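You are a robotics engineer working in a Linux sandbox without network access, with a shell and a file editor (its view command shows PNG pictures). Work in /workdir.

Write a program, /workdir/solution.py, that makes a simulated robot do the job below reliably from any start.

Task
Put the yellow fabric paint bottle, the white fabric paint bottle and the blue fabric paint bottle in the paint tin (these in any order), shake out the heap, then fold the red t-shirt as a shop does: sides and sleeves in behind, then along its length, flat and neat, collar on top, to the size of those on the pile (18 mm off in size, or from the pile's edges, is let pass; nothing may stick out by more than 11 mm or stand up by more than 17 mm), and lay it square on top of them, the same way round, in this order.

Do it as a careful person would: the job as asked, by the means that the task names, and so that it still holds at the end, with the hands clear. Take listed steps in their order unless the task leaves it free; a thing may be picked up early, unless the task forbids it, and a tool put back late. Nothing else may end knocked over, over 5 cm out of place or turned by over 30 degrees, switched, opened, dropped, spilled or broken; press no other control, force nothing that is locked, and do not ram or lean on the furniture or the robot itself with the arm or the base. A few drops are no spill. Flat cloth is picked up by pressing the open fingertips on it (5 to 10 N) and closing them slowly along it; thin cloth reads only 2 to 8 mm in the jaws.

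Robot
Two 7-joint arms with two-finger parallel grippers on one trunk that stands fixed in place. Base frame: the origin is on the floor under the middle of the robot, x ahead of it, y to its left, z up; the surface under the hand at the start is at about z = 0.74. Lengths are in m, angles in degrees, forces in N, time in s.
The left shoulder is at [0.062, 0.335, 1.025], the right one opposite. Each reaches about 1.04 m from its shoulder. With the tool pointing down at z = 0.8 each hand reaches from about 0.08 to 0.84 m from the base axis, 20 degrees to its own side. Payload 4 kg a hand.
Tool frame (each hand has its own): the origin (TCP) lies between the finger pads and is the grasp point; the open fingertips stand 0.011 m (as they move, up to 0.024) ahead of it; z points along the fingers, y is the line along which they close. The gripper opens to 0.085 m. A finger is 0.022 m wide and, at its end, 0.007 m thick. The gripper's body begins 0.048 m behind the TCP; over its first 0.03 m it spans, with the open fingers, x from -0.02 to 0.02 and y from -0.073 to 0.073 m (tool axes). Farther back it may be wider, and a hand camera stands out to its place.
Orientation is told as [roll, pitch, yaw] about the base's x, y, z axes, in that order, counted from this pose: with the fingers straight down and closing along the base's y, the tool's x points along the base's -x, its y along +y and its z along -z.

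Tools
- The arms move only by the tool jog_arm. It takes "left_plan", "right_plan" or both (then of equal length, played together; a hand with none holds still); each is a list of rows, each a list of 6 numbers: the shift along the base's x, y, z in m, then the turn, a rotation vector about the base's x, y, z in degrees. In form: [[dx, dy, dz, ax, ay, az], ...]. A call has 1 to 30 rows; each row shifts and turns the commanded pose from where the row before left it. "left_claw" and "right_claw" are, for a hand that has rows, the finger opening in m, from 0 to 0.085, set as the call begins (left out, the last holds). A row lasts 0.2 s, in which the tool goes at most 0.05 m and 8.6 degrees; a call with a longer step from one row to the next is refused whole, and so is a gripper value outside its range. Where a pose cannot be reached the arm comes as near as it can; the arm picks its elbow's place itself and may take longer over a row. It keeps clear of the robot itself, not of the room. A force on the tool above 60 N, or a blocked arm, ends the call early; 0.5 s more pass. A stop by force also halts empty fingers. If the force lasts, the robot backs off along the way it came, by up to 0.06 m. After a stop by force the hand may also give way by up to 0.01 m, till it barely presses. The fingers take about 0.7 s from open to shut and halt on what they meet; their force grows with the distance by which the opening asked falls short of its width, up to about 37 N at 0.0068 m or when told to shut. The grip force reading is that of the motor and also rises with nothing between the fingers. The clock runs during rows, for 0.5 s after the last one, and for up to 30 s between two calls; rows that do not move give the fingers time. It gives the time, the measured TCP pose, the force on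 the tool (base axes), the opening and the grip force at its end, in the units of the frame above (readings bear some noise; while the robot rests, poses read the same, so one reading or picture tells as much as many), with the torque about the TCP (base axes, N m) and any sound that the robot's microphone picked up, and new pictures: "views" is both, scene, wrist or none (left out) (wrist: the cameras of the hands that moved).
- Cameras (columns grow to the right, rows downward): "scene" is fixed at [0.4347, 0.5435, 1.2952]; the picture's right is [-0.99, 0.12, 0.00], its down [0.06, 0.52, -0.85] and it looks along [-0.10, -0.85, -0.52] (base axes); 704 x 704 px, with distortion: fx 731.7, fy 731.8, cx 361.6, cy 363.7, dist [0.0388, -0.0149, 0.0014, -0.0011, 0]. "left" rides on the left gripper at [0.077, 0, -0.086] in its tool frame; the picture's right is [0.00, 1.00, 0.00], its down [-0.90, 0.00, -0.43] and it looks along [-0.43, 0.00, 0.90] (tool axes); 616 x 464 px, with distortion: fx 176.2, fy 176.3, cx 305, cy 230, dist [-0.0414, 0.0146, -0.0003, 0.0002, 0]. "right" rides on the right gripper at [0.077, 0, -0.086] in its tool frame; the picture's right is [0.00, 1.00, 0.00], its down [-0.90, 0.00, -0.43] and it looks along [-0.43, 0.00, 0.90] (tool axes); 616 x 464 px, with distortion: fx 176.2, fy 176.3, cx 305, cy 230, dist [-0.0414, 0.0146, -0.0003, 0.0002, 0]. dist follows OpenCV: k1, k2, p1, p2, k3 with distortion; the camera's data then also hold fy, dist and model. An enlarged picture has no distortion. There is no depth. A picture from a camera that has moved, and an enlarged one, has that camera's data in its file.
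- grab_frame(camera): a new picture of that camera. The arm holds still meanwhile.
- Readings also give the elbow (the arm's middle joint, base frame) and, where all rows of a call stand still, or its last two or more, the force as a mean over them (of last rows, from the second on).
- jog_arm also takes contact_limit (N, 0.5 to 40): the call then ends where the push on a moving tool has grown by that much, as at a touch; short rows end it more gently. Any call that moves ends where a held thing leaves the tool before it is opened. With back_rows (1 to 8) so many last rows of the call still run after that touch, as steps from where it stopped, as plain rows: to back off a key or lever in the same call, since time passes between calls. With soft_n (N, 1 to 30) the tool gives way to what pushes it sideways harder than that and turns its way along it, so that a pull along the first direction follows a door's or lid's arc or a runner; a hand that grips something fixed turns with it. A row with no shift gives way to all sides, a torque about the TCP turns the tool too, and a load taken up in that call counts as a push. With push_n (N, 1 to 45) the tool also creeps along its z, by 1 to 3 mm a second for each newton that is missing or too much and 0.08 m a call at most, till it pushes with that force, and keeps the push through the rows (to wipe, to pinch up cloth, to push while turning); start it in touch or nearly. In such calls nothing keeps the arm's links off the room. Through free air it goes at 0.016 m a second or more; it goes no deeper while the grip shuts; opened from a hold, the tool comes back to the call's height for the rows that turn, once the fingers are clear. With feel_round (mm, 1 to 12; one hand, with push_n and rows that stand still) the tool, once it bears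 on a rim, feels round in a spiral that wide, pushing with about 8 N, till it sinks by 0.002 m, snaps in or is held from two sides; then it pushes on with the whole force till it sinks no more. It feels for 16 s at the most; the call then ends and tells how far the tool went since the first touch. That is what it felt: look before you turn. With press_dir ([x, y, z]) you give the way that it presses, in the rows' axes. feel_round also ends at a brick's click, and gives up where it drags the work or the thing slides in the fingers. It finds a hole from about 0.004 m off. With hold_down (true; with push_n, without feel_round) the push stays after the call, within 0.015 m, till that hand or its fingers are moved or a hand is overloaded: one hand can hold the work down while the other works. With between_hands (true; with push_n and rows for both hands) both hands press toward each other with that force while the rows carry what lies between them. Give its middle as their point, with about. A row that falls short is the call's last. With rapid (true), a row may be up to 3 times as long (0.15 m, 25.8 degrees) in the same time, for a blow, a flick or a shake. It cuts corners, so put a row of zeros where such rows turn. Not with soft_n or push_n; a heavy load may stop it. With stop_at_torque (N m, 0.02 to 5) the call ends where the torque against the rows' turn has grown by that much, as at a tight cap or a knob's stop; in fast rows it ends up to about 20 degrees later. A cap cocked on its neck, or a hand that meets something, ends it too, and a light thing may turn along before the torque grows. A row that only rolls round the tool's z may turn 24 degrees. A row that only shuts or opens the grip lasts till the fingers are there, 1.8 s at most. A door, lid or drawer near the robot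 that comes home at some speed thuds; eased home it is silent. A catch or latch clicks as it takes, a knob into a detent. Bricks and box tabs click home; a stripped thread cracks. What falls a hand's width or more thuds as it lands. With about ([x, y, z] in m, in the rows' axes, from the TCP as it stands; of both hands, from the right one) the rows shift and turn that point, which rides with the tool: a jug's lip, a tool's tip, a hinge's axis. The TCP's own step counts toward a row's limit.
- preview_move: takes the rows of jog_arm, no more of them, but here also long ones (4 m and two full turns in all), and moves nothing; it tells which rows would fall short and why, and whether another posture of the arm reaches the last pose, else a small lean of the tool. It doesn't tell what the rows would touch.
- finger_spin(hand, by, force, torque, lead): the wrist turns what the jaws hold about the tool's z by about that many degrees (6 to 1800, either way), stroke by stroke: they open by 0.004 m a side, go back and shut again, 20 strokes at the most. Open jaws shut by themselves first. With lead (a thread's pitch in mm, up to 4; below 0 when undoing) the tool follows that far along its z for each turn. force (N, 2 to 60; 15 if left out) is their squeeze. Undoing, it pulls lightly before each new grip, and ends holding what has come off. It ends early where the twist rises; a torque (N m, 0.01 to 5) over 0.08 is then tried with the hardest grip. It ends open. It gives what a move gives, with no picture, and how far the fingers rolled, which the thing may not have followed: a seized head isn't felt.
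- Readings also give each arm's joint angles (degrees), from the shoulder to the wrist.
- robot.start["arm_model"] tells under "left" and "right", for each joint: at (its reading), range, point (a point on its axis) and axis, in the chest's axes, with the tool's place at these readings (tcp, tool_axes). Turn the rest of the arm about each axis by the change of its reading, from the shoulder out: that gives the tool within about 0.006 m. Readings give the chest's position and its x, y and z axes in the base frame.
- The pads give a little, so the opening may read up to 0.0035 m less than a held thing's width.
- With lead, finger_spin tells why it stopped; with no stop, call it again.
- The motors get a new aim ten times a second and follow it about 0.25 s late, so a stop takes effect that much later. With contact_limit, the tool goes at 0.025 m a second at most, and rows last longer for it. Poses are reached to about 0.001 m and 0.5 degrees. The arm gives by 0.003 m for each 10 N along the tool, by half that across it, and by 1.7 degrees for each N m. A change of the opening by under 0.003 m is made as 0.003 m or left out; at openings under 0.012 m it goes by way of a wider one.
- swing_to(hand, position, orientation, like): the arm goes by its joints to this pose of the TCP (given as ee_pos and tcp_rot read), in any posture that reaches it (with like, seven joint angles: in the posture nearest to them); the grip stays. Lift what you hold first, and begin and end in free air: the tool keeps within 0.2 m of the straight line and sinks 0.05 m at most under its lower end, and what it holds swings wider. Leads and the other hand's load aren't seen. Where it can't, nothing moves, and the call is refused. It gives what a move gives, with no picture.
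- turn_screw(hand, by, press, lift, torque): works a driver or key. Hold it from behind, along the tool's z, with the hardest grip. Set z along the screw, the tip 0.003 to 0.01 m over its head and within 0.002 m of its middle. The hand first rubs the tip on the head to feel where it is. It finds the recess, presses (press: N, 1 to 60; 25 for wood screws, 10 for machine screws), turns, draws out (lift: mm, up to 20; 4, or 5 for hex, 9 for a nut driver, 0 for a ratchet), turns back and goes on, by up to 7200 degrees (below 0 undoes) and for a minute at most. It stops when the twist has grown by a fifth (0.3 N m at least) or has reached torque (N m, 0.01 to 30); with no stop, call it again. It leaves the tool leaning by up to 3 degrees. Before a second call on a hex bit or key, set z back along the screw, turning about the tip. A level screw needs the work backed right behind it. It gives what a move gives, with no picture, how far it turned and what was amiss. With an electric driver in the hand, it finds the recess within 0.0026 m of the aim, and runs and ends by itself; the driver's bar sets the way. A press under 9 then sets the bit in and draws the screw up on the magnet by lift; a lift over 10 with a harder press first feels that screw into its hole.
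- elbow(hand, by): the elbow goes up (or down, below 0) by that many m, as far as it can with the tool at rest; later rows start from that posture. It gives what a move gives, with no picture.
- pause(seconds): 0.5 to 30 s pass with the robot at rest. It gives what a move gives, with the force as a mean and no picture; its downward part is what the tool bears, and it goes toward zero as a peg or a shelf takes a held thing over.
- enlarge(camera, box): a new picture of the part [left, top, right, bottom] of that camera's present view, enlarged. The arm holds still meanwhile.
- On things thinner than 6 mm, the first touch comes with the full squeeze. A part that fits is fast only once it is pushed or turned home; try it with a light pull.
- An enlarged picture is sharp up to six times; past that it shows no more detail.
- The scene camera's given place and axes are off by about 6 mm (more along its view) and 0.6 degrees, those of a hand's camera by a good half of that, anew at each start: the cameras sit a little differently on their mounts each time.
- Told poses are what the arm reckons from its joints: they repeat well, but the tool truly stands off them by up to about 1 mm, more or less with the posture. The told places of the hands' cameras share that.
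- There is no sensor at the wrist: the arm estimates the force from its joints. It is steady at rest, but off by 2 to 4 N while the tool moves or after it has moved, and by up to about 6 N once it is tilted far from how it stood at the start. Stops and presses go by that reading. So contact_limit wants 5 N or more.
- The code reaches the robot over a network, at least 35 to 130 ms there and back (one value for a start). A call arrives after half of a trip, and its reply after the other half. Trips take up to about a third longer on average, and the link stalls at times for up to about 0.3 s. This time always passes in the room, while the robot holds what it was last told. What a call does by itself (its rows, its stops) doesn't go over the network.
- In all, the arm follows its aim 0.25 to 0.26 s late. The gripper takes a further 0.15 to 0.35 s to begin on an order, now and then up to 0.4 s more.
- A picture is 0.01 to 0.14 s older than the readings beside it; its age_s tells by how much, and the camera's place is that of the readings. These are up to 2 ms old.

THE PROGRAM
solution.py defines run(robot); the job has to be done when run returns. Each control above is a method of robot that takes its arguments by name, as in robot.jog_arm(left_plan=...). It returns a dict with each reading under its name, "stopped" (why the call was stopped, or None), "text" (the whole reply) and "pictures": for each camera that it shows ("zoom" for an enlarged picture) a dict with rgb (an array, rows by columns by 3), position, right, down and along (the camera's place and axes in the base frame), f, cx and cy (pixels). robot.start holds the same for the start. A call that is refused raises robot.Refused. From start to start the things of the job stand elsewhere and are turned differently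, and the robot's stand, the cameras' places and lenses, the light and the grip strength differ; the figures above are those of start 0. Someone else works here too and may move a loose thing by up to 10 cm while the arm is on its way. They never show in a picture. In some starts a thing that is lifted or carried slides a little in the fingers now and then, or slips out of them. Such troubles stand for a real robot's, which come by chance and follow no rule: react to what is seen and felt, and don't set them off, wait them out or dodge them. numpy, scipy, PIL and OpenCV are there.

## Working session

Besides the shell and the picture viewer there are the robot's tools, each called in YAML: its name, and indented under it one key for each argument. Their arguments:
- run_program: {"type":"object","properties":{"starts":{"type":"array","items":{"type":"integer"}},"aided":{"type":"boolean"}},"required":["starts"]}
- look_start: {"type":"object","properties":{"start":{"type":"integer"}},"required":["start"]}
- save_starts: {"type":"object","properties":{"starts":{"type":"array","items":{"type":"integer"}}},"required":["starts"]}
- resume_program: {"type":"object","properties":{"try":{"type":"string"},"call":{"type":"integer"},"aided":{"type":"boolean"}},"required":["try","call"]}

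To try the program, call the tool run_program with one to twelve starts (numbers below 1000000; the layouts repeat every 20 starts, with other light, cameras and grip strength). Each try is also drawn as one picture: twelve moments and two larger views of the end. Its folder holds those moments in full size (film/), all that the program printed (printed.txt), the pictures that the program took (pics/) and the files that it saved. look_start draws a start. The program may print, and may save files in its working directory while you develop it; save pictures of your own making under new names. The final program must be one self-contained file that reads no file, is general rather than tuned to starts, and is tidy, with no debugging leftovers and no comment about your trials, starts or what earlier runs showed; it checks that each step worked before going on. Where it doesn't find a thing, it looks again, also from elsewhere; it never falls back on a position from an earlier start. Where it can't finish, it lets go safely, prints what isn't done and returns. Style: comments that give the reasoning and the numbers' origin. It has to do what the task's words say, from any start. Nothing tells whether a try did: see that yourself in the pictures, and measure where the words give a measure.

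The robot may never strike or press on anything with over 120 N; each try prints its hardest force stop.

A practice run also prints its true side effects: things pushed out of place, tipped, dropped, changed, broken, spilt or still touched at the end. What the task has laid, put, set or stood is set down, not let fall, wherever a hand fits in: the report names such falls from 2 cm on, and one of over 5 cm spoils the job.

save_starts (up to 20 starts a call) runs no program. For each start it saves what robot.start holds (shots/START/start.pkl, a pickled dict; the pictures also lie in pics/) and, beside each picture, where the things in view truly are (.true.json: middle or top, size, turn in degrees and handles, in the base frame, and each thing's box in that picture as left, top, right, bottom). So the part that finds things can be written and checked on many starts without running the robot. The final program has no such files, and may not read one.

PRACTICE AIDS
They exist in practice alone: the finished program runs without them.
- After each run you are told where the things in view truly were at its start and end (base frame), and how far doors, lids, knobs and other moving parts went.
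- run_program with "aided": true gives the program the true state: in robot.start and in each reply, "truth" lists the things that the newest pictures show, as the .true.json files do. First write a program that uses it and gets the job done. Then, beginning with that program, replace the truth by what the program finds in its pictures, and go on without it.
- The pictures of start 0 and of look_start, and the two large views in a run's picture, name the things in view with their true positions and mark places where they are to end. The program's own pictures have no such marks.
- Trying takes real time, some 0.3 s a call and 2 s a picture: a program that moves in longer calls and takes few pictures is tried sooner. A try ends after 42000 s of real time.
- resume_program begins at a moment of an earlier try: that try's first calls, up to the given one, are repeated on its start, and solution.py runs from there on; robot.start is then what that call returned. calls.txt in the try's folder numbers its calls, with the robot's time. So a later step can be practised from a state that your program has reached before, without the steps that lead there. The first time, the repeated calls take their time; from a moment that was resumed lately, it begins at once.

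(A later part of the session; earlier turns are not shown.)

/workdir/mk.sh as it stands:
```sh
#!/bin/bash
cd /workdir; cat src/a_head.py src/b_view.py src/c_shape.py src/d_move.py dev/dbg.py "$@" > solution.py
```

```bash
cd /workdir; head -c 29000 dev/w5.py
```

```text
PARK={'left':stop((0.50,0.20),1.0,-15),'right':stop((0.48,-0.33),1.15,0,(5,0))}
POSTURE={'left':[20,22,0,84,0,75,0],'right':[0,12,0,70,0,95,0]}
SIDE={'left':1,'right':-1}
WORK=Lie((0.285,-0.39),15)
V={}
class Slipped(Exception): pass
def is_yellow(rgb):
    r,g,b=channels(rgb); return (g>1.7*b+5)&(g>0.62*r)
def is_print(rgb):
    r,g,b=channels(rgb); return (g>0.62*r)
def park(A,claw=0.085):
    l=A.here('left'); r=A.here('right'); r[2]=max(r[2],0.92)
    l[:2]+=min(0.1,max(0,-0.22-l[1]))*unit([-0.2,1]); l[2]=max(l[2],0.88)
    A.move({'left':[l,PARK['left']],'right':[r,PARK['right']]},step=0.09,claws={h:claw for h in BOTH},rest=1)
    for h in BOTH:
        q=A.state[h+'_joint angles']
        if abs(q[2])>35 or q[5]<10: A.swing(h,PARK[h],POSTURE[h]); A.robot.say('reset',q,A.state[h+'_joint angles'])
def survey(A,z=0.745): return Shirt(top_view(A.look('right',(0.21,-0.72),(0.92,0.04),z),z))
def closeup(A,c,h,z=0.75): return Shirt(top_view(A.look('right',np.array(c)-h,np.array(c)+h,z),z))
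def pinch(A,G,w,z=TABLE,lean={}):
    P={}
    for h,(c,y) in G.items():
        l=A.level_lean(h,c,y,lean.get(h,0))
        z0=z+0.004+0.011*np.sin(np.radians(np.linalg.norm(l)))
        P[h]=[stop(c,z+0.13,y,l),stop(c,z0+0.05,y,l),stop(c,z0,y,l)]
    A.move(P,claws={h:w for h in G},views='wrist')
    A.jog({h:[STILL]*3 for h in G},push_n=V.get('push',7))
    A.grip({h:0 for h in G},push_n=V.get('push',7),views='wrist')
    if min(A.width(h) for h in G)<0.0008: raise Slipped()
def release(A,hands,w=0.04):
    A.grip({h:w for h in hands},views='wrist')
    P={}
    for h in hands:
        q=A.here(h); q[:3]-=0.03*A.measured(h)[1][:,2]; q[2]+=0.015; P[h]=[q]
    A.move(P)
def go(A,P,**kw):
    if not A.move(P,**kw): raise Slipped()
def shake(A,hands,a=0.06):
    if not A.jog({h:[[0,0,-a,0,0,0],STILL,[0,0,a,0,0,0],STILL] for h in hands},rapid=True): raise Slipped()
def rim(c,a): return stop(np.array(c)+0.133*way(a+90),0.747,a)
def take_rim(A,c,a):
    q=rim(c,a); A.move({'right':[q+[0,0,0.15,0,0,0],q+[0,0,0.015,0,0,0]]},claws={'right':0.022},step=0.049); A.move({'right':[q]},contact_limit=8); A.grip({'right':0})
def drop_rim(A):
    A.grip({'right':0.022}); A.move({'right':[A.here('right',0.13)]})
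def route(*stops):
    S=np.array(stops,float); return [rim(p[:2],p[2]) for a,b in zip(S,S[1:]) for p in np.linspace(a,b,int(abs(a[2]-b[2])/10)+2)[1:]]
class Hold:
    def __init__(s,A,span=None):
        s.A=A; s.first={h:A.here(h) for h in BOTH}; d=s.first['left']-s.first['right']
        s.middle,s.line=(s.first['left']+s.first['right'])[:2]/2,heading(d); s.span=span or np.linalg.norm(d[:3])
    def at(s,mid,z,line,lean={}):
        return {h:stop(mid+SIDE[h]*s.span/2*way(line),z,s.first[h][3]+wrapped(line-s.line),lean.get(h,(0,0))) for h in BOTH}
    def follow(s,*stops,**kw): go(s.A,{h:[q[h] for q in stops] for h in BOTH},**kw)
def lay(A,end,line,toward,length,span=None,drag=0.05,lean=30,shk=1):
    """toward: +1 the hands travel away from the robot"""
    H=Hold(A,span); d=toward*way(line-90); top=end-d*(length+drag); L={h:-d*lean for h in BOTH}
    H.follow(H.at(H.middle,0.88,H.line),H.at((H.middle+top)/2,TABLE+0.75*length+0.08,(H.line+line)/2),H.at(top,TABLE+length+0.08,line),step=0.07,rest=1)
    for _ in range(shk): shake(A,BOTH)
    A.robot.grab_frame(camera='scene')
    H.follow(H.at(top+d*0.01,TABLE+length,line),H.at(end-d*(length-0.05),TABLE+length-0.04,line),H.at(end-d*0.04,TABLE+0.05,line,L),H.at(end,TABLE+0.014,line,L))
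    release(A,BOTH); park(A)
def tip(sh,near,direction,radius=0.1,depth=0.035):
    P=sh.points[np.linalg.norm(sh.points-near,axis=1)<radius]; P=P if len(P) else sh.points
    t=P[(P@direction).argmax()]; return sh.points[np.linalg.norm(sh.points-t,axis=1)<depth].mean(0)
def trail(A,R):
    y=A.here('right')[3]
    go(A,{'right':[A.here('right',0.15),stop((0.68,-0.05),1.39,y)],'left':[A.here('left'),stop((0.5,0.3),1.05,-15)]},step=0.08,rest=1)
    shake(A,['right'],0.08)
    go(A,{'right':[stop((0.68,-0.05),1.30,y),stop((0.55,-0.62),0.84,y)],'left':[A.here('left'),stop((0.60,-0.05),0.98,-35,(12,-10))]})
    sh=Shirt(top_view(A.look('left',(0.45,-0.45),(0.85,0.1),0.745),0.745)); r=A.here('right')
    t=sh.outline[np.linalg.norm(sh.outline-r[:2],axis=1).argmax()]; c=tip(sh,t,unit(t-r[:2]),0.05,0.04)
    span=np.linalg.norm(np.r_[c,TABLE]-r[:3]); R.say('tail',t,c,span); return c,span
def diagonal(A,R,c,across,least=1):
    for k in range(3):
        pinch(A,{'right':(c,A.jaws_across('right',c,across))},0.05)
        c,span=trail(A,R)
        if (span>0.42 and k+1>=least) or k==2: break
        A.move({'right':[A.here('right',-0.06)],'left':[PARK['left']]}); release(A,['right'],0.06); across=0
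    pinch(A,{'left':(c,A.bearing('left',c))},0.05)
    span=min(Hold(A).span,0.52); lay(A,np.array([0.37,-0.20])-span/2*way(108),108,-1,0.33,span,0.04,0)
def face_up(sh):
    q=sh.lie.spot(GRID); mid=(abs(q[...,1])<0.07)&(sh.field<-0.012)
    text=(is_print(sh.view)&~is_yellow(sh.view)&mid&(abs(q[...,0]-0.235)<0.03)).sum(); star=(is_yellow(sh.view)&mid&(abs(q[...,0]-0.33)<0.06)).sum()
    return text>60 or (star>8 and sh.shows(NECK)>0.7),int(text),int(star)
def describe(sh): return 'area %.3f fit %.2f'%(sh.mask.sum()*CELL**2,sh.fits.mean()),sh.lie.hem.round(3),round(sh.lie.axis,1),*[n+' %.1f/%.1f'%(sh.shows(q),sh.shows(q*[1,-1])) for n,q in(('hem',HEM),('cuff',CUFF),('sh',SHOULDER),('neck',NECK))]
def unfold(A,R):
    hems=0; far=False
    for n in range(7):
        sh=survey(A).match(); L=sh.lie; up,*cnt=face_up(sh); R.say('STATE',*describe(sh),up,cnt)
        loose=sh.fitting(L,0.022); part=lambda q,r:loose[np.linalg.norm(EDGE-q,axis=1)<r].mean()
        area=sh.mask.sum()*CELL**2; body=area>0.1 and min(sh.shows(HEM*[1,s],0.12) for s in(1,-1))>0.4 and min(part(HEM*[1,s],0.15) for s in(1,-1))>0.8; yoke=area>0.075 and sh.shows(NECK,0.09)>0.75
        sg=1 if up else -1
        good=sg*np.cos(np.radians(L.axis))<0
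        if hems and body and good and (part(NECK,0.16)>0.9 or hems>1): return sh
        if time.time()-R.t0>5400: return
        try:
            if body and good:
                R.say('OP hem',far); P={}
                for h in BOTH:
                    s=-sg*SIDE[h]; t=tip(sh,L.place(HEM*[1,s]),turned([-1,s],L.axis),0.06,0.004); P[h]=t+turned([0.012,-s*0.016],L.axis)
                pinch(A,{h:(P[h],A.jaws_across(h,P[h],L.axis)) for h in BOTH},0.04)
                if far:
                    H=Hold(A); e=WORK.place([0.015,0]); m=lambda f:H.middle+f*(e-H.middle); ln=WORK.axis+90; LE={h:10*way(WORK.axis) for h in BOTH}
                    H.follow(H.at(m(0.1),0.82,H.line),H.at(m(0.8),TABLE+0.2,ln),H.at(m(0.95),0.82,ln,LE),H.at(e,TABLE+0.012,ln,LE),views='scene'); release(A,BOTH); park(A)
                else: lay(A,WORK.place([0.018,0]),WORK.axis+90,-1,0.45,None,0.08,10)
                hems+=1; far=False
            elif yoke and good:
                R.say('OP cuffs'); P={h:tip(sh,L.place(CUFF*[1,-sg*SIDE[h]]),turned([0.3,-sg*SIDE[h]],L.axis),0.15) for h in BOTH}
                pinch(A,{h:(P[h],A.bearing(h,P[h])) for h in BOTH},0.045); far=V.get('low')
                if far: lay(A,WORK.place([0.56,-0.04]),WORK.axis+90,1,0.34,None,0.06,0)
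                else: lay(A,np.array([0.68,-0.37]),90,1,0.34,None,0.06,0)
            elif yoke or body:
                R.say('OP right cuff'); c=tip(sh,L.place(CUFF*[1,sg]),turned([0.3,sg],L.axis),0.15); diagonal(A,R,c,L.axis)
            else:
                m=sh.points.mean(0); d=np.linalg.norm(sh.outline-m,axis=1); t=sh.outline[d.argmax()]; R.say('OP heap',m,t,d.max())
                diagonal(A,R,tip(sh,t,unit(t-m),0.05,0.04),heading(t-m)+90,2 if n==0 else 1)
        except Slipped:
            R.say('SLIPPED'); release(A,BOTH,0.06); park(A)
def fold_over(A,T,z,lean,rise=0.42,low=None):
    P={}
    for h in T:
        a=A.here(h); d=T[h]-a[:2]; n=np.linalg.norm(d); l=lean.get(h,a[4:]); S=lambda f,zz,k:stop(a[:2]+f*d,zz,a[3],a[4:]+k*(l-a[4:]))
        if low: P[h]=[S(0.04,TABLE+0.7*low,0),S(0.2,TABLE+low,0.3),S(0.75,TABLE+low,1),S(0.94,z+0.025,1),S(1,z,1)]
        else: P[h]=[S(0.15,TABLE+0.012+0.2*n,0),S(0.5,TABLE+0.012+rise*n,0.5),S(0.85,z+0.18*n,1),S(1,z,1)]
    if low:
        go(A,{h:p[:3] for h,p in P.items()},step=0.04,views='both'); P={h:p[3:] for h,p in P.items()}
    go(A,P,step=0.035); release(A,list(T),0.03)
def edges(sh,L,vs=(0.03,0.12,0.22,0.32,0.40)):
    q=L.spot(sh.outline); return np.array([[f(q[abs(q[:,0]-v)<0.008,1],default=0) for v in vs] for f in(max,min)])
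def refit(A,R,L,tag):
    sh=survey(A).match([L]); R.say(tag,*describe(sh),'edges',edges(sh,sh.lie).round(3).tolist()); return sh
def sleeve_spot(sh,sg):
    if sh.shows(CUFF*[1,sg],0.04)>0.8: return np.array([0.337,sg*0.253])
    return np.array([0.33,edges(sh,sh.lie,[0.33])[int(sg<0),0]-sg*0.014])
def roll_out(A,R,sh):
    for sg in(-1,1):
        L=sh.lie; q=sleeve_spot(sh,sg); p=L.place(q); y=A.jaws_across('right',p,L.axis+90); pinch(A,{'right':(p,y)},0.04)
        e=L.place(q+[-0.02,-0.15]) if sg<0 else WORK.place([0.337,max(q[1],0.24)])
        go(A,{'right':[stop(p+0.2*(e-p),0.79,y),stop(e,0.79,y),stop(e,0.755,y)]},step=0.035); release(A,['right'],0.03); park(A)
        sh=survey(A).match(); R.say('ROLLED',*describe(sh))
    return sh
def side_fold(A,R,sh,sg,c):
    L=sh.lie; w=0.035; across=L.axis+90; back=35*sg*way(across)
    t=L.spot(tip(sh,L.place(HEM*[1,sg]),turned([-1,sg],L.axis),0.12,0.004)); hem=t+[0.022,-sg*0.01]
    mirror=lambda q:L.place([q[0],2*sg*c-q[1]])
    G=lambda h,q:(L.place(q),A.jaws_across(h,L.place(q),across))
    cuff=sleeve_spot(sh,sg); R.say('spots',hem,cuff)
    def alone(q):
        pinch(A,{'right':G('right',q)},w); fold_over(A,{'right':mirror(q)},TABLE+0.016,{'right':back*(1 if q[0]>0.2 else 0.75)+A.here('right')[4:]})
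    if V.get('two') and sg>0:
        pinch(A,{'left':G('left',cuff),'right':G('right',hem)},w); fold_over(A,{'right':mirror(hem),'left':mirror(cuff)},TABLE+0.016,{'right':back+A.here('right')[4:],'left':np.zeros(2)})
    elif V.get('two'):
        hem=t+[0.012,0.012]; p=L.place(hem); y=L.axis-90
        pinch(A,{'left':(p,y),'right':G('right',cuff)},w,lean={'left':44}); fold_over(A,{'left':mirror(hem)-0.012*way(across),'right':mirror(cuff)},TABLE+0.022,{'right':back,'left':64*way(y)})
    else:
        alone(hem); park(A); sh=refit(A,R,L,'HALF'); L=sh.lie; cuff=sleeve_spot(sh,sg); alone(cuff)
    park(A); return refit(A,R,L,'SIDE')
def box(ol,axis):
    (cx,cy),(a,b),t=cv2.minAreaRect(ol.astype(np.float32)); t2=axis+wrapped(t-axis,90); q=turned(ol,-t2); lo,hi=q.min(0),q.max(0)
    return turned((lo+hi)/2,t2),t2,hi-lo
def midline(sh,L,vs):
    e=edges(sh,L,vs); k,b=np.polyfit(vs,e.mean(0),1); return Lie(L.place([0,b]),L.axis+np.degrees(k))
def end(sh,L,u,f,r=0.011):
    q=L.spot(sh.outline); return f(q[abs(q[:,1]-u)<r,0])
def collar_over(A,R,sh):
    L=midline(sh,sh.lie,np.arange(0.08,0.42,0.03)); e=edges(sh,L); R.say('STRIP',L.hem,L.axis,e.round(3).tolist())
    neck=end(sh,L,0,max,0.09); hem=np.median([end(sh,L,u,min) for u in np.linspace(-0.07,0.07,8)]); mode=V['collar']; w={'corner':0.04,'wide':0.06,'mid':0.05,'neck':0.04}[mode]; Q={}
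    for h in BOTH:
        s=SIDE[h]; u=e[int(s<0),4]-s*{'corner':0.012,'wide':0.022,'mid':0.016,'neck':0.042}[mode]
        Q[h]=np.array([end(sh,L,u,max,0.004)-{'corner':0.012,'wide':0.02,'mid':0.012,'neck':0.014}[mode],u])
    R.say('neck',neck,'hem',hem,Q); y=L.axis-90
    pinch(A,{h:(L.place(Q[h]),y) for h in BOTH},w,lean={'left':28,'right':-10})
    LE={'left':turned([4,-26],L.axis),'right':turned([15,14],L.axis)}
    fold_over(A,{h:L.place([hem+neck-Q[h][0],Q[h][1]+SIDE[h]*0.004]) for h in BOTH},TABLE+0.022,LE,low=V.get('rise')); park(A); return L
def transfer(A,R,L,aside):
    sh=closeup(A,L.place([0.12,0]),0.19,0.755); c,ax,size=box(sh.outline,L.axis); R.say('PACKET',c,ax,size); R.grab_frame(camera='scene')
    if abs(ax-WORK.axis)>15 or size.max()>0.33: return
    K=Lie(c,ax); da=WORK.axis-180; dock=WORK.place([WORK.spot(sh.outline)[:,0].max()+0.035+0.155,WORK.spot(c)[1]]); out=dock+0.06*way(WORK.axis)
    take_rim(A,aside,0); A.move({'right':route((*aside,0),(0.42,-0.80,0),(0.46,-0.79,-120),(0.59,-0.73,-120),(0.707,-0.525,-120),(0.79,-0.38,-120),(*out,da),(*dock,da))},step=0.04); drop_rim(A); park(A)
    survey(A); g=R.T['folded green t-shirt']; G=Lie(g['centre'][:2],wrapped(g['yaw']-90,180)); R.say('pile',G.hem,G.axis,'dock',dock,R.T['shirt tray']['centre'])
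    w=V.get('tw',0.04); ins=w/2-0.008; Q={}
    for h in BOTH:
        u=SIDE[h]*(size[1]/2-0.025); Q[h]=np.array([end(sh,K,u,max)-ins,u])
    pinch(A,{h:(K.place(Q[h]),ax-90) for h in BOTH},w,z=TABLE+0.002,lean={'left':20,'right':-10})
    P={}; hi=V.get('ramp',0.10)
    for h in BOTH:
        a=A.here(h); e=G.place(Q[h]); S=lambda f,z:stop(a[:2]+f*(e-a[:2]),z,a[3]+f*(G.axis-ax),a[4:])
        P[h]=[S(0,0.78),S(0.1,0.825),S(0.45,0.787+hi),S(0.7,0.787+hi),S(0.95,0.815),S(1,0.799)]
    go(A,{h:p[:4] for h,p in P.items()},step=0.03,views='both'); go(A,{h:p[4:] for h,p in P.items()},step=0.03); release(A,BOTH,0.035); park(A)
    def judge(tag):
        g=R.T['folded green t-shirt']; c=np.array(g['centre'][:2]); A.move({'right':[stop(c-[0.08,0],1.10,0,(5,0))]},step=0.09,rest=1); sh=closeup(A,c,0.18,0.80)
        g=R.T['folded green t-shirt']; G=Lie(g['centre'][:2],wrapped(g['yaw']-90,180)); q=G.spot(sh.outline); R.say(tag,G.hem,G.axis,q.min(0),q.max(0),R.T['folded blue t-shirt']['centre'],R.T['shirt tray']['centre'])
        A.move({'right':[stop(c-[0.08,0.12],1.10,0,(5,0))]},step=0.09,rest=1); closeup(A,c,0.18,0.80); R.grab_frame(camera='scene')
    judge('LAID'); return dock,da,judge
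def run(robot,S=None):
    S=int(os.getcwd().split('start')[-1]) if S is None else S
    R=Spy(robot); V.clear(); V.update(VARIANTS[S])
    try: job(R)
    except Exception: R.say(traceback.format_exc())
VARIANTS={0:dict(collar='corner',rise=0.09,ramp=0.05),1:dict(roll=1,collar='wide',rise=0.09,ramp=0.10),6:dict(low=1,two=1,collar='mid',rise=0.11,ramp=0.07,tw=0.05),
          8:dict(low=1,collar='neck',rise=0.09,ramp=0.13),14:dict(two=1,collar='corner',rise=0.17,ramp=0.10,tw=0.03),15:dict(roll=1,two=1,collar='wide',rise=0.15,ramp=0.05,tw=0.05)}
def job(R):
    A=Arms(R)
    A.swing('left',PARK['left'],POSTURE['left']); A.swing('right',PARK['right'],POSTURE['right'])
    for y in(-85,85,0):
        A.move({'right':[PARK['right']+[0,0,0,y,0,0]]},step=0.09,rest=2); survey(A)
    A.move({'right':[stop((0.36,-0.68),1.08,0,(5,0))]},step=0.09,rest=2); A.look('right',(0.22,-0.95),(0.65,-0.45),0.76)
    t=R.T['shirt tray']; home=(np.array(t['centre'][:2]),t['yaw']+90); aside=np.array([0.39,-0.87])
    A.move({'left':[stop((0.40,0.0),1.0,0,(5,0))]},rest=2); A.look('left',(0.25,-0.2),(0.68,0.2),0.76)
    A.move({'left':[stop((0.40,0.12),1.0,0,(5,0))]},rest=2); A.look('left',(0.25,-0.2),(0.68,0.2),0.76)
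    tin=R.T['paint tin']; ty=tin['yaw']; tc=np.array(tin['centre'][:2])
    for i,p in enumerate(sorted([t['centre'] for t in R.bottles])):
        q=tc+way(ty)*0.04*(i-1)
        A.move({'left':[stop(p,0.846,ty),stop(p,0.766,ty)]},claws={'left':0.06}); A.grip({'left':0.026})
        A.move({'left':[stop(p,0.816,ty),stop(q,0.816,ty),stop(q,0.766,ty)]}); A.grip({'left':0.046}); A.move({'left':[stop(q,0.846,ty)]})
    A.move({'left':[stop((0.40,0.0),1.0,0,(5,0))]},rest=2); A.look('left',(0.25,-0.2),(0.68,0.2),0.76)
    A.move({'left':[PARK['left']]})
    take_rim(A,*home); A.move({'right':[rim(aside,0)]},step=0.035); drop_rim(A); park(A)
    sh=unfold(A,R)
    if sh is None: return
    closeup(A,WORK.place([0.33,0]),0.28)
    if V.get('roll'): sh=roll_out(A,R,sh)
    sh=side_fold(A,R,sh,-1,0.114); first=-edges(sh,sh.lie)[1,2:].mean(); sh=side_fold(A,R,sh,1,np.clip(0.222-first,0.10,0.128)); closeup(A,WORK.place([0.24,0]),0.26)
    L=collar_over(A,R,sh); r=transfer(A,R,L,aside)
    if r is None: return
    dock,da,judge=r; take_rim(A,dock,da)
    A.move({'right':route((*dock,da),(0.56,-0.5,da),(0.47,-0.66,home[1]),(*home[0],home[1]))},step=0.04); drop_rim(A); A.look('right',(0.25,-0.9),(0.6,-0.5),0.8); judge('HOME')
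```

```bash
cd /workdir; tail -c +29001 dev/w5.py
```

```text
(no output)
```

```bash
cd /workdir; sed -i "s/lean={'left':44}/lean={'left':50}/" dev/w5.py; ./mk.sh dev/w5.py; timeout 500 python3 /tmp/t5.py 6 2>&1 | tail -20
```

```text
  #88 t=185.1 rows=3 err=0.000 v=25 clr=0.129 rightgrip-table r[6, 63, 46, 37, -40, 89, -145]
  #89 t=188.3 rows=13 err=0.000 v=75 clr=0.211 rightwrist-upper l[26, 22, 14, 84, -5, 75, 4] r[16, 11, 22, 72, -4, 93, 4]
  #90 t=191.4 rows=12 err=0.000 v=31 clr=0.064 Lcam-Rbox l[47, 58, -6, 68, -5, 36, 30] r[1, 48, 28, 96, -37, 52, -30]
  #91 t=192.6 rows=3 err=0.000 v=0 clr=0.065 Lcam-Rbox l[47, 58, -6, 68, -5, 36, 30] r[1, 48, 28, 96, -37, 52, -30]
  #92 t=194.4 rows=1 err=0.000 v=0 clr=0.065 Lcam-Rbox l[47, 58, -6, 68, -5, 36, 30] r[1, 48, 28, 96, -37, 52, -30]
  #93 t=197.0 rows=10 err=0.000 v=51 clr=0.064 Lcam-Rbox l[31, 64, -9, 38, -7, 55, 44] r[1, 63, 30, 36, -36, 88, -58]
  #94 t=198.4 rows=4 err=0.000 v=25 clr=0.084 Lcam-Rbox l[25, 71, -13, 38, -8, 38, 55] r[3, 68, 28, 37, -40, 69, -57]
  #95 t=200.2 rows=1 err=0.000 v=0 clr=0.092 Lcam-Rbox l[25, 71, -13, 38, -8, 38, 55] r[3, 68, 28, 37, -40, 69, -57]
  #96 t=201.0 rows=1 err=0.000 v=29 clr=0.112 Lcam-Rbox l[24, 65, -13, 44, -8, 38, 55] r[2, 64, 29, 36, -39, 73, -58]
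  #97 t=203.0 rows=7 err=0.000 v=72 clr=0.120 Lcam-Rbox l[23, 22, 10, 84, -4, 75, 2] r[18, 11, 24, 72, -5, 93, 5]
  #98 t=204.2 rows=3 err=0.000 v=71 clr=0.210 rightwrist-upper r[15, 33, 23, 48, -13, 96, 2]
  #99 t=205.5 rows=3 err=0.000 v=33 clr=0.210 rightwrist-upper r[3, 34, 23, 47, -14, 96, 14]
  #100 t=210.9 rows=23 err=0.000 v=42 clr=0.101 rightgrip-table r[7, 70, 46, 43, -44, 79, -142]
  #101 t=211.7 rows=1 err=0.000 v=7 clr=0.086 rightgrip-table r[7, 71, 46, 43, -44, 77, -142]
  #102 t=213.5 rows=1 err=0.000 v=0 clr=0.086 rightgrip-table r[7, 71, 46, 43, -44, 77, -142]
  #103 t=220.1 rows=30 err=0.000 v=41 clr=0.086 rightgrip-table r[-35, 38, 0, 113, 0, 29, 56]
  #104 t=221.9 rows=1 err=0.000 v=0 clr=0.086 rightgrip-table r[-35, 38, 0, 113, 0, 29, 56]
  #105 t=223.1 rows=3 err=0.000 v=37 clr=0.129 rightgrip-table r[-35, 24, 0, 105, 0, 51, 56]
  #106 t=224.6 rows=4 err=0.000 v=79 clr=0.209 rightwrist-upper r[-50, 19, 8, 69, -7, 89, 57]
  #107 t=225.9 rows=3 err=0.000 v=79 clr=0.207 rightwrist-upper r[-59, 36, 9, 42, -10, 100, 64]
```

```bash
cd /workdir; timeout 500 python3 /tmp/t5.py 6 2>&1 | awk '{for(i=1;i<=NF;i++) if($i ~ /^clr=/){split($i,a,"="); if(a[2]<0.035) print}}' | head
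```

```text
  #58 t=122.0 rows=18 err=0.000 v=40 clr=0.028 Lfore-Rupper l[69, 73, -5, 52, -3, 5, 9] r[-19, 63, 1, 54, -1, 63, 35]
  #61 t=127.8 rows=11 err=0.000 v=43 clr=0.034 leftbox-table l[63, 68, -12, 85, 3, -36, 10] r[39, 56, 23, 85, 21, 50, -24]
  #62 t=129.6 rows=1 err=0.000 v=0 clr=0.034 leftbox-table l[63, 68, -12, 85, 3, -36, 10] r[39, 56, 23, 85, 21, 50, -24]
```

run_program:
  starts: [0,1,6,8,14,15]
  aided: true

```text
start 0: the program ran to its end; ended at 269 s after 126 calls; force stops 0; side effects: tee tray was pushed out of place; picture: runs/011_start0/film.png
truly, at the start (base frame, m): fabric paint bottle middle [0.499, 0.059, 0.784], turned -86.0 degrees; paint tin top [0.387, 0.006, 0.744], turned -86.0 degrees; fabric paint bottle middle [0.511, -0.03, 0.784], turned -86.0 degrees; fabric paint bottle middle [0.587, 0.021, 0.784], turned -86.0 degrees; red t-shirt middle [0.485, -0.362, 0.777], its own corners (two of the hem, then the upper outer ends) [[0.497, -0.43, 0.742], [0.468, -0.385, 0.742], [0.475, -0.252, 0.741], [0.548, -0.376, 0.745]], the middle of its top edge [0.492, -0.328, 0.798], 16% lying open; mixing board middle [0.542, 0.017, 0.742], turned -86.0 degrees; paint tin middle [0.387, 0.006, 0.757], turned -86.0 degrees
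truly, at the end (base frame, m): fabric paint bottle middle [0.384, 0.046, 0.783], turned -86.0 degrees; paint tin top [0.387, 0.006, 0.744], turned -86.0 degrees; fabric paint bottle middle [0.386, 0.005, 0.783], turned -86.0 degrees; fabric paint bottle middle [0.39, -0.035, 0.783], turned -86.0 degrees; red t-shirt middle [0.544, -0.408, 0.746], its own corners (two of the hem, then the upper outer ends) [[0.36, -0.169, 0.756], [0.566, -0.318, 0.757], [0.504, -0.646, 0.767], [0.743, -0.238, 0.749]], the middle of its top edge [0.707, -0.522, 0.742], 72% lying open; mixing board middle [0.542, 0.017, 0.742], turned -86.0 degrees; paint tin middle [0.387, 0.006, 0.757], turned -86.0 degrees

start 1: the program ran to its end; ended at 283 s after 134 calls; force stops 0; side effects: tee tray was pushed out of place; picture: runs/011_start1/film.png
truly, at the start (base frame, m): fabric paint bottle middle [0.494, 0.068, 0.784], turned -86.0 degrees; paint tin top [0.34, -0.029, 0.744], turned -57.0 degrees; fabric paint bottle middle [0.506, -0.022, 0.784], turned -86.0 degrees; fabric paint bottle middle [0.582, 0.029, 0.784], turned -86.0 degrees; red t-shirt middle [0.485, -0.362, 0.777], its own corners (two of the hem, then the upper outer ends) [[0.497, -0.43, 0.742], [0.468, -0.385, 0.742], [0.475, -0.252, 0.741], [0.548, -0.376, 0.745]], the middle of its top edge [0.492, -0.328, 0.798], 16% lying open; folded green t-shirt middle [0.44, -0.696, 0.777], turned -69.0 degrees; folded blue t-shirt middle [0.446, -0.69, 0.756], turned -70.0 degrees; shirt tray middle [0.443, -0.695, 0.747], turned -70.0 degrees
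truly, at the end (base frame, m): fabric paint bottle middle [0.318, 0.005, 0.783], turned -85.0 degrees; paint tin top [0.34, -0.029, 0.744], turned -57.0 degrees; fabric paint bottle middle [0.34, -0.03, 0.783], turned -85.0 degrees; fabric paint bottle middle [0.362, -0.062, 0.783], turned -85.0 degrees; red t-shirt middle [0.526, -0.4, 0.748], its own corners (two of the hem, then the upper outer ends) [[0.627, -0.317, 0.76], [0.358, -0.19, 0.751], [0.688, -0.217, 0.745], [0.523, -0.688, 0.764]], the middle of its top edge [0.666, -0.504, 0.742], 58% lying open; mixing board middle [0.537, 0.026, 0.742], turned -86.0 degrees; paint tin middle [0.34, -0.029, 0.757], turned -57.0 degrees
truly, parts that move: blue gift mailer left inner wall turns from 90 (shut) to 0 (open) degrees: 0 at the start, 0 to 0 on the way, 0 at the end

start 6: the program ran to its end; ended at 287 s after 134 calls; force stops 0; side effects: tee tray was pushed out of place; picture: runs/011_start6/film.png
truly, at the start (base frame, m): fabric paint bottle middle [0.495, 0.042, 0.784], turned -87.0 degrees; paint tin top [0.365, -0.006, 0.744], turned -87.0 degrees; fabric paint bottle middle [0.504, -0.047, 0.784], turned -87.0 degrees; fabric paint bottle middle [0.582, 0.002, 0.784], turned -87.0 degrees; red t-shirt middle [0.485, -0.362, 0.777], its own corners (two of the hem, then the upper outer ends) [[0.497, -0.43, 0.742], [0.467, -0.385, 0.742], [0.475, -0.252, 0.741], [0.548, -0.376, 0.745]], the middle of its top edge [0.492, -0.328, 0.798], 16% lying open; paint tin middle [0.365, -0.006, 0.757], turned -87.0 degrees; mixing board middle [0.537, -0.001, 0.742], turned -87.0 degrees; folded green t-shirt middle [0.432, -0.684, 0.777], turned -93.0 degrees; folded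 blue t-shirt middle [0.438, -0.685, 0.756], turned -94.0 degrees; shirt tray middle [0.436, -0.684, 0.747], turned -93.0 degrees
truly, at the end (base frame, m): fabric paint bottle middle [0.362, 0.033, 0.783], turned -88.0 degrees; paint tin top [0.365, -0.006, 0.744], turned -87.0 degrees; fabric paint bottle middle [0.365, -0.006, 0.783], turned -86.0 degrees; fabric paint bottle middle [0.367, -0.047, 0.783], turned -88.0 degrees; red t-shirt middle [0.5, -0.376, 0.75], its own corners (two of the hem, then the upper outer ends) [[0.529, -0.678, 0.762], [0.68, -0.469, 0.751], [0.467, -0.166, 0.752], [0.662, -0.318, 0.748]], the middle of its top edge [0.412, -0.192, 0.761], 50% lying open; mixing board middle [0.537, -0.001, 0.742], turned -87.0 degrees; paint tin middle [0.365, -0.006, 0.757], turned -87.0 degrees

start 8: the program ran to its end; ended at 283 s after 127 calls; force stops 0; side effects: tee tray was pushed out of place; picture: runs/011_start8/film.png
truly, at the start (base frame, m): fabric paint bottle middle [0.5, 0.06, 0.784], turned -90.0 degrees; paint tin top [0.349, 0.058, 0.744], turned -89.0 degrees; fabric paint bottle middle [0.505, -0.03, 0.784], turned -90.0 degrees; fabric paint bottle middle [0.585, 0.015, 0.784], turned -90.0 degrees; red t-shirt middle [0.485, -0.362, 0.777], its own corners (two of the hem, then the upper outer ends) [[0.497, -0.43, 0.742], [0.467, -0.385, 0.742], [0.475, -0.252, 0.741], [0.548, -0.376, 0.745]], the middle of its top edge [0.492, -0.328, 0.798], 16% lying open; mixing board middle [0.54, 0.015, 0.742], turned -90.0 degrees; paint tin middle [0.349, 0.058, 0.757], turned -89.0 degrees; folded green t-shirt middle [0.426, -0.69, 0.777], turned -91.0 degrees; folded blue t-shirt middle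 [0.432, -0.689, 0.756], turned -92.0 degrees
truly, at the end (base frame, m): fabric paint bottle middle [0.35, 0.098, 0.783], turned -90.0 degrees; paint tin top [0.349, 0.058, 0.744], turned -89.0 degrees; fabric paint bottle middle [0.349, 0.058, 0.783], turned -90.0 degrees; fabric paint bottle middle [0.351, 0.016, 0.783], turned -90.0 degrees; red t-shirt middle [0.554, -0.407, 0.745], its own corners (two of the hem, then the upper outer ends) [[0.49, -0.669, 0.75], [0.664, -0.404, 0.756], [0.359, -0.183, 0.751], [0.788, -0.48, 0.748]], the middle of its top edge [0.633, -0.242, 0.742], 65% lying open; mixing board middle [0.54, 0.015, 0.742], turned -90.0 degrees; paint tin middle [0.349, 0.058, 0.757], turned -89.0 degrees
truly, parts that move: blue gift mailer left inner wall turns from 90 (shut) to 0 (open) degrees: 0 at the start, 0 to 0 on the way, 0 at the end

start 14: the program ran to its end; ended at 287 s after 134 calls; force stops 0; side effects: tee tray was pushed out of place; picture: runs/011_start14/film.png
truly, at the start (base frame, m): fabric paint bottle middle [0.499, 0.024, 0.784], turned -91.0 degrees; paint tin top [0.345, -0.047, 0.744], turned -104.0 degrees; fabric paint bottle middle [0.502, -0.066, 0.784], turned -91.0 degrees; fabric paint bottle middle [0.583, -0.023, 0.784], turned -91.0 degrees; red t-shirt middle [0.485, -0.362, 0.777], its own corners (two of the hem, then the upper outer ends) [[0.497, -0.43, 0.742], [0.468, -0.385, 0.742], [0.475, -0.252, 0.741], [0.548, -0.376, 0.745]], the middle of its top edge [0.492, -0.328, 0.798], 16% lying open
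truly, at the end (base frame, m): fabric paint bottle middle [0.355, -0.009, 0.783], turned -92.0 degrees; paint tin top [0.345, -0.047, 0.744], turned -104.0 degrees; fabric paint bottle middle [0.345, -0.047, 0.783], turned -93.0 degrees; fabric paint bottle middle [0.336, -0.087, 0.783], turned -92.0 degrees; red t-shirt middle [0.475, -0.395, 0.752], its own corners (two of the hem, then the upper outer ends) [[0.655, -0.33, 0.748], [0.365, -0.189, 0.742], [0.368, -0.206, 0.752], [0.536, -0.698, 0.752]], the middle of its top edge [0.539, -0.425, 0.746], 40% lying open; mixing board middle [0.538, -0.022, 0.742], turned -91.0 degrees; paint tin middle [0.345, -0.047, 0.757], turned -104.0 degrees
truly, parts that move: blue gift mailer left inner wall turns from 90 (shut) to 0 (open) degrees: 0 at the start, 0 to 0 on the way, 0 at the end

start 15: the program ran to its end; ended at 345 s after 167 calls; force stops 0; side effects: tee tray was pushed out of place; picture: runs/011_start15/film.png
truly, at the start (base frame, m): fabric paint bottle middle [0.496, 0.068, 0.784], turned -84.0 degrees; paint tin top [0.359, 0.024, 0.744], turned -117.0 degrees; fabric paint bottle middle [0.51, -0.021, 0.784], turned -84.0 degrees; fabric paint bottle middle [0.585, 0.032, 0.784], turned -84.0 degrees; red t-shirt middle [0.485, -0.362, 0.777], its own corners (two of the hem, then the upper outer ends) [[0.497, -0.43, 0.742], [0.468, -0.385, 0.742], [0.475, -0.252, 0.741], [0.548, -0.376, 0.745]], the middle of its top edge [0.492, -0.328, 0.798], 16% lying open; paint tin middle [0.359, 0.024, 0.757], turned -117.0 degrees; mixing board middle [0.54, 0.027, 0.742], turned -84.0 degrees
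truly, at the end (base frame, m): fabric paint bottle middle [0.379, 0.06, 0.783], turned -84.0 degrees; paint tin top [0.359, 0.024, 0.744], turned -117.0 degrees; fabric paint bottle middle [0.359, 0.024, 0.783], turned -85.0 degrees; fabric paint bottle middle [0.34, -0.012, 0.783], turned -85.0 degrees; red t-shirt middle [0.472, -0.753, 0.759], its own corners (two of the hem, then the upper outer ends) [[0.366, -0.847, 0.742], [0.448, -0.58, 0.747], [0.478, -0.707, 0.745], [0.435, -0.773, 0.745]], the middle of its top edge [0.392, -0.685, 0.742], 26% lying open; mixing board middle [0.544, 0.03, 0.742], turned -84.0 degrees; paint tin middle [0.359, 0.024, 0.757], turned -117.0 degrees; folded green t-shirt middle [0.722, -0.241, 0.777], turned 104.0 degrees; folded blue t-shirt middle [0.714, -0.251, 0.756], turned 103.0 degrees; shirt tray middle [0.722, -0.247, 0.747], turned 105.0 degrees
```

```bash
cd /workdir; for s in 0 1 6 8 14 15; do echo "=== $s"; grep -E "STATE|OP|tail|SLIP|ROLLED|HALF|SIDE|STRIP|PACKET|LAID|HOME|Trace|Error|spots|neck|pile" runs/011_start$s/log.txt | cut -c1-260; tail -1 runs/011_start$s/log.txt | cut -c1-200; done
```

```text
=== 0
STATE area 0.029 fit 0.13 [ 0.177 -0.165] -7.3 hem 0.0/0.0 cuff 0.0/0.5 sh 0.0/0.7 neck 0.0/0.0 False [0, 0]
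OP heap [ 0.47854581 -0.35461369] [ 0.46  -0.236] 0.12005479519846372
tail [ 0.672 -0.216] [ 0.6646359  -0.23718462] 0.4102768602433814
tail [ 0.624 -0.2  ] [ 0.61818248 -0.21748175] 0.4209262962137969
STATE area 0.079 fit 0.26 [ 0.294 -0.223] -63.1 hem 0.8/0.0 cuff 0.8/0.0 sh 1.0/0.0 neck 0.5/0.5 False [0, 0]
OP heap [ 0.52096079 -0.38266348] [ 0.346 -0.178] 0.2692552985857313
tail [ 0.714 -0.348] [ 0.69849046 -0.36411989] 0.3124423812399216
tail [ 0.81  -0.254] [ 0.79316754 -0.2678534 ] 0.43828694439547156
STATE area 0.106 fit 0.37 [ 0.379 -0.629] 64.1 hem 0.0/0.0 cuff 0.1/0.9 sh 0.1/1.0 neck 0.9/0.9 True [784, 872]
OP heap [ 0.55047726 -0.38226596] [ 0.34  -0.198] 0.2797402773363938
tail [ 0.69  -0.236] [ 0.67901657 -0.25568508] 0.3980329716608598
tail [ 0.648 -0.138] [ 0.64288265 -0.15932143] 0.48090309536841597
STATE area 0.130 fit 0.54 [ 0.305 -0.302] -28.3 hem 0.2/0.0 cuff 1.0/0.1 sh 1.0/1.0 neck 1.0/1.0 True [60, 940]
STATE area 0.130 fit 0.54 [ 0.305 -0.302] -28.3 hem 0.2/0.0 cuff 1.0/0.1 sh 1.0/1.0 neck 1.0/1.0 True [60, 940]
=== 1
STATE area 0.028 fit 0.13 [ 0.18  -0.159] -7.8 hem 0.0/0.0 cuff 0.0/0.5 sh 0.0/0.7 neck 0.0/0.0 False [0, 0]
OP heap [ 0.48009288 -0.35224087] [ 0.462 -0.234] 0.11961712654180459
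tail [ 0.684 -0.204] [ 0.67774854 -0.22602339] 0.42509136355082283
tail [ 0.646 -0.176] [ 0.64210506 -0.19497276] 0.4458976558576302
STATE area 0.092 fit 0.32 [ 0.385 -0.642] 79.2 hem 0.0/0.0 cuff 0.0/1.0 sh 0.3/1.0 neck 1.0/1.0 False [0, 0]
OP cuffs
STATE area 0.139 fit 0.30 [ 0.257 -0.256] -24.3 hem 0.0/0.0 cuff 1.0/0.0 sh 0.8/0.1 neck 0.9/0.9 False [0, 0]
OP heap [ 0.50352143 -0.35271783] [ 0.696 -0.566] 0.28729303083466784
tail [ 0.632 -0.152] [ 0.62697052 -0.17196372] 0.4639875524307731
STATE area 0.061 fit 0.18 [ 0.097 -0.482] 24.0 hem 0.0/0.0 cuff 0.0/0.2 sh 0.3/1.0 neck 0.1/0.1 False [0, 0]
OP heap [ 0.46348738 -0.38332363] [ 0.508 -0.67 ] 0.2901115534321732
tail [ 0.708 -0.152] [ 0.70063325 -0.17296042] 0.4810444268331435
STATE area 0.093 fit 0.38 [ 0.252 -0.301] -24.9 hem 0.1/0.0 cuff 1.0/0.0 sh 1.0/0.1 neck 0.5/0.5 False [0, 0]
OP heap [ 0.55048812 -0.37353879] [ 0.518 -0.678] 0.30618966088462407
tail [ 0.674 -0.114] [ 0.66342199 -0.13340153] 0.5084364807551779
STATE area 0.105 fit 0.48 [ 0.252 -0.304] -25.3 hem 0.0/0.0 cuff 1.0/0.0 sh 1.0/0.9 neck 1.0/1.0 False [0, 0]
STATE area 0.105 fit 0.48 [ 0.252 -0.304] -25.3 hem 0.0/0.0 cuff 1.0/0.0 sh 1.0/0.9 neck 1.0/1.0 False [0, 0]
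=== 6
STATE area 0.028 fit 0.13 [ 0.175 -0.17 ] -7.5 hem 0.0/0.0 cuff 0.0/0.5 sh 0.0/0.7 neck 0.0/0.0 False [0, 0]
OP heap [ 0.47601151 -0.35998737] [ 0.458 -0.242] 0.11935423408892618
tail [ 0.668 -0.21 ] [ 0.66002625 -0.23087139] 0.41639596517475813
tail [ 0.544 -0.172] [ 0.55540458 -0.19090585] 0.44034907972655707
STATE area 0.096 fit 0.26 [ 0.379 -0.647] 77.9 hem 0.0/0.2 cuff 0.0/0.9 sh 0.2/1.0 neck 0.6/0.6 False [0, 0]
OP heap [ 0.53611957 -0.38844186] [ 0.35  -0.186] 0.27499672682565984
tail [ 0.598 -0.222] [ 0.58742535 -0.24233239] 0.3936381924649229
tail [ 0.644 -0.198] [ 0.63613115 -0.21668033] 0.4229328968045115
STATE area 0.092 fit 0.30 [ 0.586 -0.592] 137.1 hem 0.1/0.3 cuff 0.0/0.8 sh 0.0/0.9 neck 0.0/0.0 False [0, 0]
OP heap [ 0.51522803 -0.39293791] [ 0.492 -0.674] 0.2820202866042836
tail [ 0.58  -0.118] [ 0.57891497 -0.13587075] 0.4945540278164988
STATE area 0.089 fit 0.24 [ 0.308 -0.227] -67.2 hem 1.0/0.0 cuff 0.6/0.0 sh 1.0/0.0 neck 0.0/0.0 False [0, 0]
OP heap [ 0.52024691 -0.3947023 ] [ 0.512 -0.684] 0.28941522164340133
tail [ 0.584 -0.118] [ 0.58437676 -0.13641549] 0.4948814958604884
STATE area 0.089 fit 0.22 [ 0.375 -0.662] 86.8 hem 0.0/0.4 cuff 0.0/1.0 sh 0.0/1.0 neck 0.1/0.1 False [0, 0]
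STATE area 0.089 fit 0.22 [ 0.375 -0.662] 86.8 hem 0.0/0.4 cuff 0.0/1.0 sh 0.0/1.0 neck 0.1/0.1 False [0, 0]
=== 8
STATE area 0.029 fit 0.13 [ 0.183 -0.171] -7.3 hem 0.0/0.0 cuff 0.0/0.5 sh 0.0/0.7 neck 0.0/0.0 False [0, 0]
OP heap [ 0.48501648 -0.36041006] [ 0.466 -0.242] 0.11992734408281962
tail [ 0.658 -0.214] [ 0.65449322 -0.23580488] 0.4103109342471851
tail [ 0.612 -0.192] [ 0.60777544 -0.20978596] 0.4265583309610563
STATE area 0.078 fit 0.21 [ 0.258 -0.265] -57.3 hem 0.2/0.0 cuff 0.7/0.0 sh 1.0/0.0 neck 0.3/0.3 False [0, 0]
OP heap [ 0.5089175  -0.38244716] [ 0.516 -0.65 ] 0.2676465671039578
tail [ 0.53  -0.152] [ 0.54442857 -0.16935429] 0.46117223010233643
STATE area 0.103 fit 0.40 [ 0.39  -0.634] 68.6 hem 0.0/0.1 cuff 0.0/0.9 sh 0.9/1.0 neck 1.0/1.0 False [0, 0]
OP cuffs
STATE area 0.141 fit 0.30 [ 0.922 -0.329] 168.1 hem 0.7/0.0 cuff 1.0/0.0 sh 1.0/0.0 neck 0.1/0.1 False [0, 0]
OP heap [ 0.67943748 -0.31009135] [ 0.806 -0.04 ] 0.2982740471442679
tail [ 0.648 -0.214] [ 0.64114793 -0.23589941] 0.40660320724092947
tail [ 0.648 -0.14 ] [ 0.65252547 -0.16189812] 0.47888490975207587
STATE area 0.118 fit 0.58 [ 0.377 -0.618] 54.0 hem 0.0/0.3 cuff 0.8/1.0 sh 1.0/1.0 neck 0.9/0.9 False [0, 0]
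STATE area 0.118 fit 0.58 [ 0.377 -0.618] 54.0 hem 0.0/0.3 cuff 0.8/1.0 sh 1.0/1.0 neck 0.9/0.9 False [0, 0]
=== 14
STATE area 0.028 fit 0.14 [ 0.322 -0.046] -86.2 hem 0.0/0.0 cuff 0.2/0.0 sh 0.6/0.0 neck 0.0/0.0 False [0, 0]
OP heap [ 0.48756971 -0.35420879] [ 0.466 -0.238] 0.1181936318120949
tail [ 0.676 -0.208] [ 0.67014365 -0.22962431] 0.4207542011793522
tail [ 0.518 -0.182] [ 0.53002073 -0.19935233] 0.43118544826326893
STATE area 0.097 fit 0.34 [ 0.387 -0.635] 74.6 hem 0.0/0.3 cuff 0.0/0.9 sh 0.5/1.0 neck 1.0/1.0 False [0, 0]
OP cuffs
STATE area 0.134 fit 0.32 [ 0.751 -0.413] 155.3 hem 0.8/0.0 cuff 1.0/0.0 sh 1.0/0.0 neck 0.2/0.2 False [0, 0]
OP heap [ 0.51243587 -0.34728917] [ 0.694 -0.57 ] 0.28734238013814467
tail [ 0.594 -0.118] [ 0.58813913 -0.13785217] 0.4931055789734907
STATE area 0.082 fit 0.23 [ 0.406 -0.679] 91.8 hem 0.0/0.1 cuff 0.0/1.0 sh 0.0/1.0 neck 0.0/0.0 False [0, 0]
OP heap [ 0.49061813 -0.3789934 ] [ 0.53  -0.686] 0.3095221871601421
tail [ 0.678 -0.116] [ 0.66836712 -0.13656986] 0.5060974043574524
STATE area 0.072 fit 0.21 [ 0.239 -0.181] -55.3 hem 0.0/0.0 cuff 0.9/0.0 sh 1.0/0.0 neck 0.0/0.0 False [0, 0]
OP heap [ 0.50409995 -0.3842334 ] [ 0.538 -0.694] 0.3116160434249319
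tail [ 0.636 -0.104] [ 0.63138265 -0.12590816] 0.5098885434556791
STATE area 0.070 fit 0.30 [ 0.38  -0.672] 86.9 hem 0.0/0.6 cuff 0.0/0.9 sh 0.0/1.0 neck 0.1/0.1 False [0, 0]
STATE area 0.070 fit 0.30 [ 0.38  -0.672] 86.9 hem 0.0/0.6 cuff 0.0/0.9 sh 0.0/1.0 neck 0.1/0.1 False [0, 0]
=== 15
STATE area 0.028 fit 0.13 [ 0.177 -0.167] -6.3 hem 0.0/0.0 cuff 0.0/0.5 sh 0.0/0.7 neck 0.0/0.0 False [0, 0]
OP heap [ 0.4820475  -0.35160441] [ 0.462 -0.234] 0.11930087996446456
tail [ 0.67  -0.198] [ 0.66636813 -0.22018681] 0.427657322486073
tail [ 0.602 -0.172] [ 0.59953744 -0.19239207] 0.4418348442960461
STATE area 0.105 fit 0.48 [ 0.377 -0.623] 66.6 hem 0.0/0.1 cuff 0.0/0.9 sh 0.9/1.0 neck 1.0/1.0 False [0, 0]
OP cuffs
STATE area 0.154 fit 0.45 [ 0.281 -0.37 ] 5.3 hem 0.1/0.0 cuff 0.0/0.0 sh 0.6/1.0 neck 1.0/1.0 False [0, 0]
OP cuffs
STATE area 0.163 fit 0.57 [ 0.31  -0.356] 1.7 hem 0.5/0.5 cuff 0.1/0.5 sh 0.7/0.0 neck 0.2/0.2 False [0, 0]
OP hem None
STATE area 0.164 fit 0.73 [ 0.278 -0.38 ] 15.4 hem 0.8/1.0 cuff 0.0/0.0 sh 0.8/1.0 neck 1.0/1.0 False [0, 0]
ROLLED area 0.168 fit 0.72 [ 0.33  -0.451] -0.2 hem 0.8/1.0 cuff 0.7/0.0 sh 0.6/0.6 neck 0.8/0.8
ROLLED area 0.162 fit 0.60 [ 0.332 -0.415] 25.1 hem 0.0/1.0 cuff 0.5/0.8 sh 0.2/1.0 neck 1.0/1.0
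spots [ 0.02333991 -0.15808677] [ 0.33       -0.24397743]
SIDE area 0.119 fit 0.29 [ 0.319 -0.402] 20.9 hem 0.0/0.0 cuff 0.4/0.0 sh 1.0/0.0 neck 1.0/1.0 edges [[0.127, 0.134, 0.15, 0.252, 0.21], [-0.114, -0.099, -0.099, -0.096, -0.096]]
spots [0.04494192 0.10508979] [0.33       0.24074859]
SIDE area 0.105 fit 0.26 [ 0.322 -0.404] 21.1 hem 0.6/0.0 cuff 0.0/0.0 sh 0.2/0.0 neck 0.8/0.8 edges [[0.177, 0.169, 0.138, 0.13, 0.123], [-0.092, -0.085, -0.087, -0.086, -0.087]]
STRIP [ 0.30453838 -0.35954164] 16.543649256688127 [[0.131, 0.131, 0.107, 0.109, 0.107], [-0.137, -0.122, -0.118, -0.109, -0.103]]
neck 0.47055056574978893 hem 0.0026557113960395816 {'left': array([0.42969056, 0.08511118]), 'right': array([ 0.43625658, -0.08104189])}
PACKET [ 0.41400509 -0.33074825] 18.82472801208496 [0.23529386 0.27487515]
pile [ 0.385 -0.87 ] 1.0 dock [ 0.71396906 -0.25037315] [0.389, -0.87, 0.747]
Traceback (most recent call last):
ValueError: zero-size array to reduction operation minimum which has no identity
```

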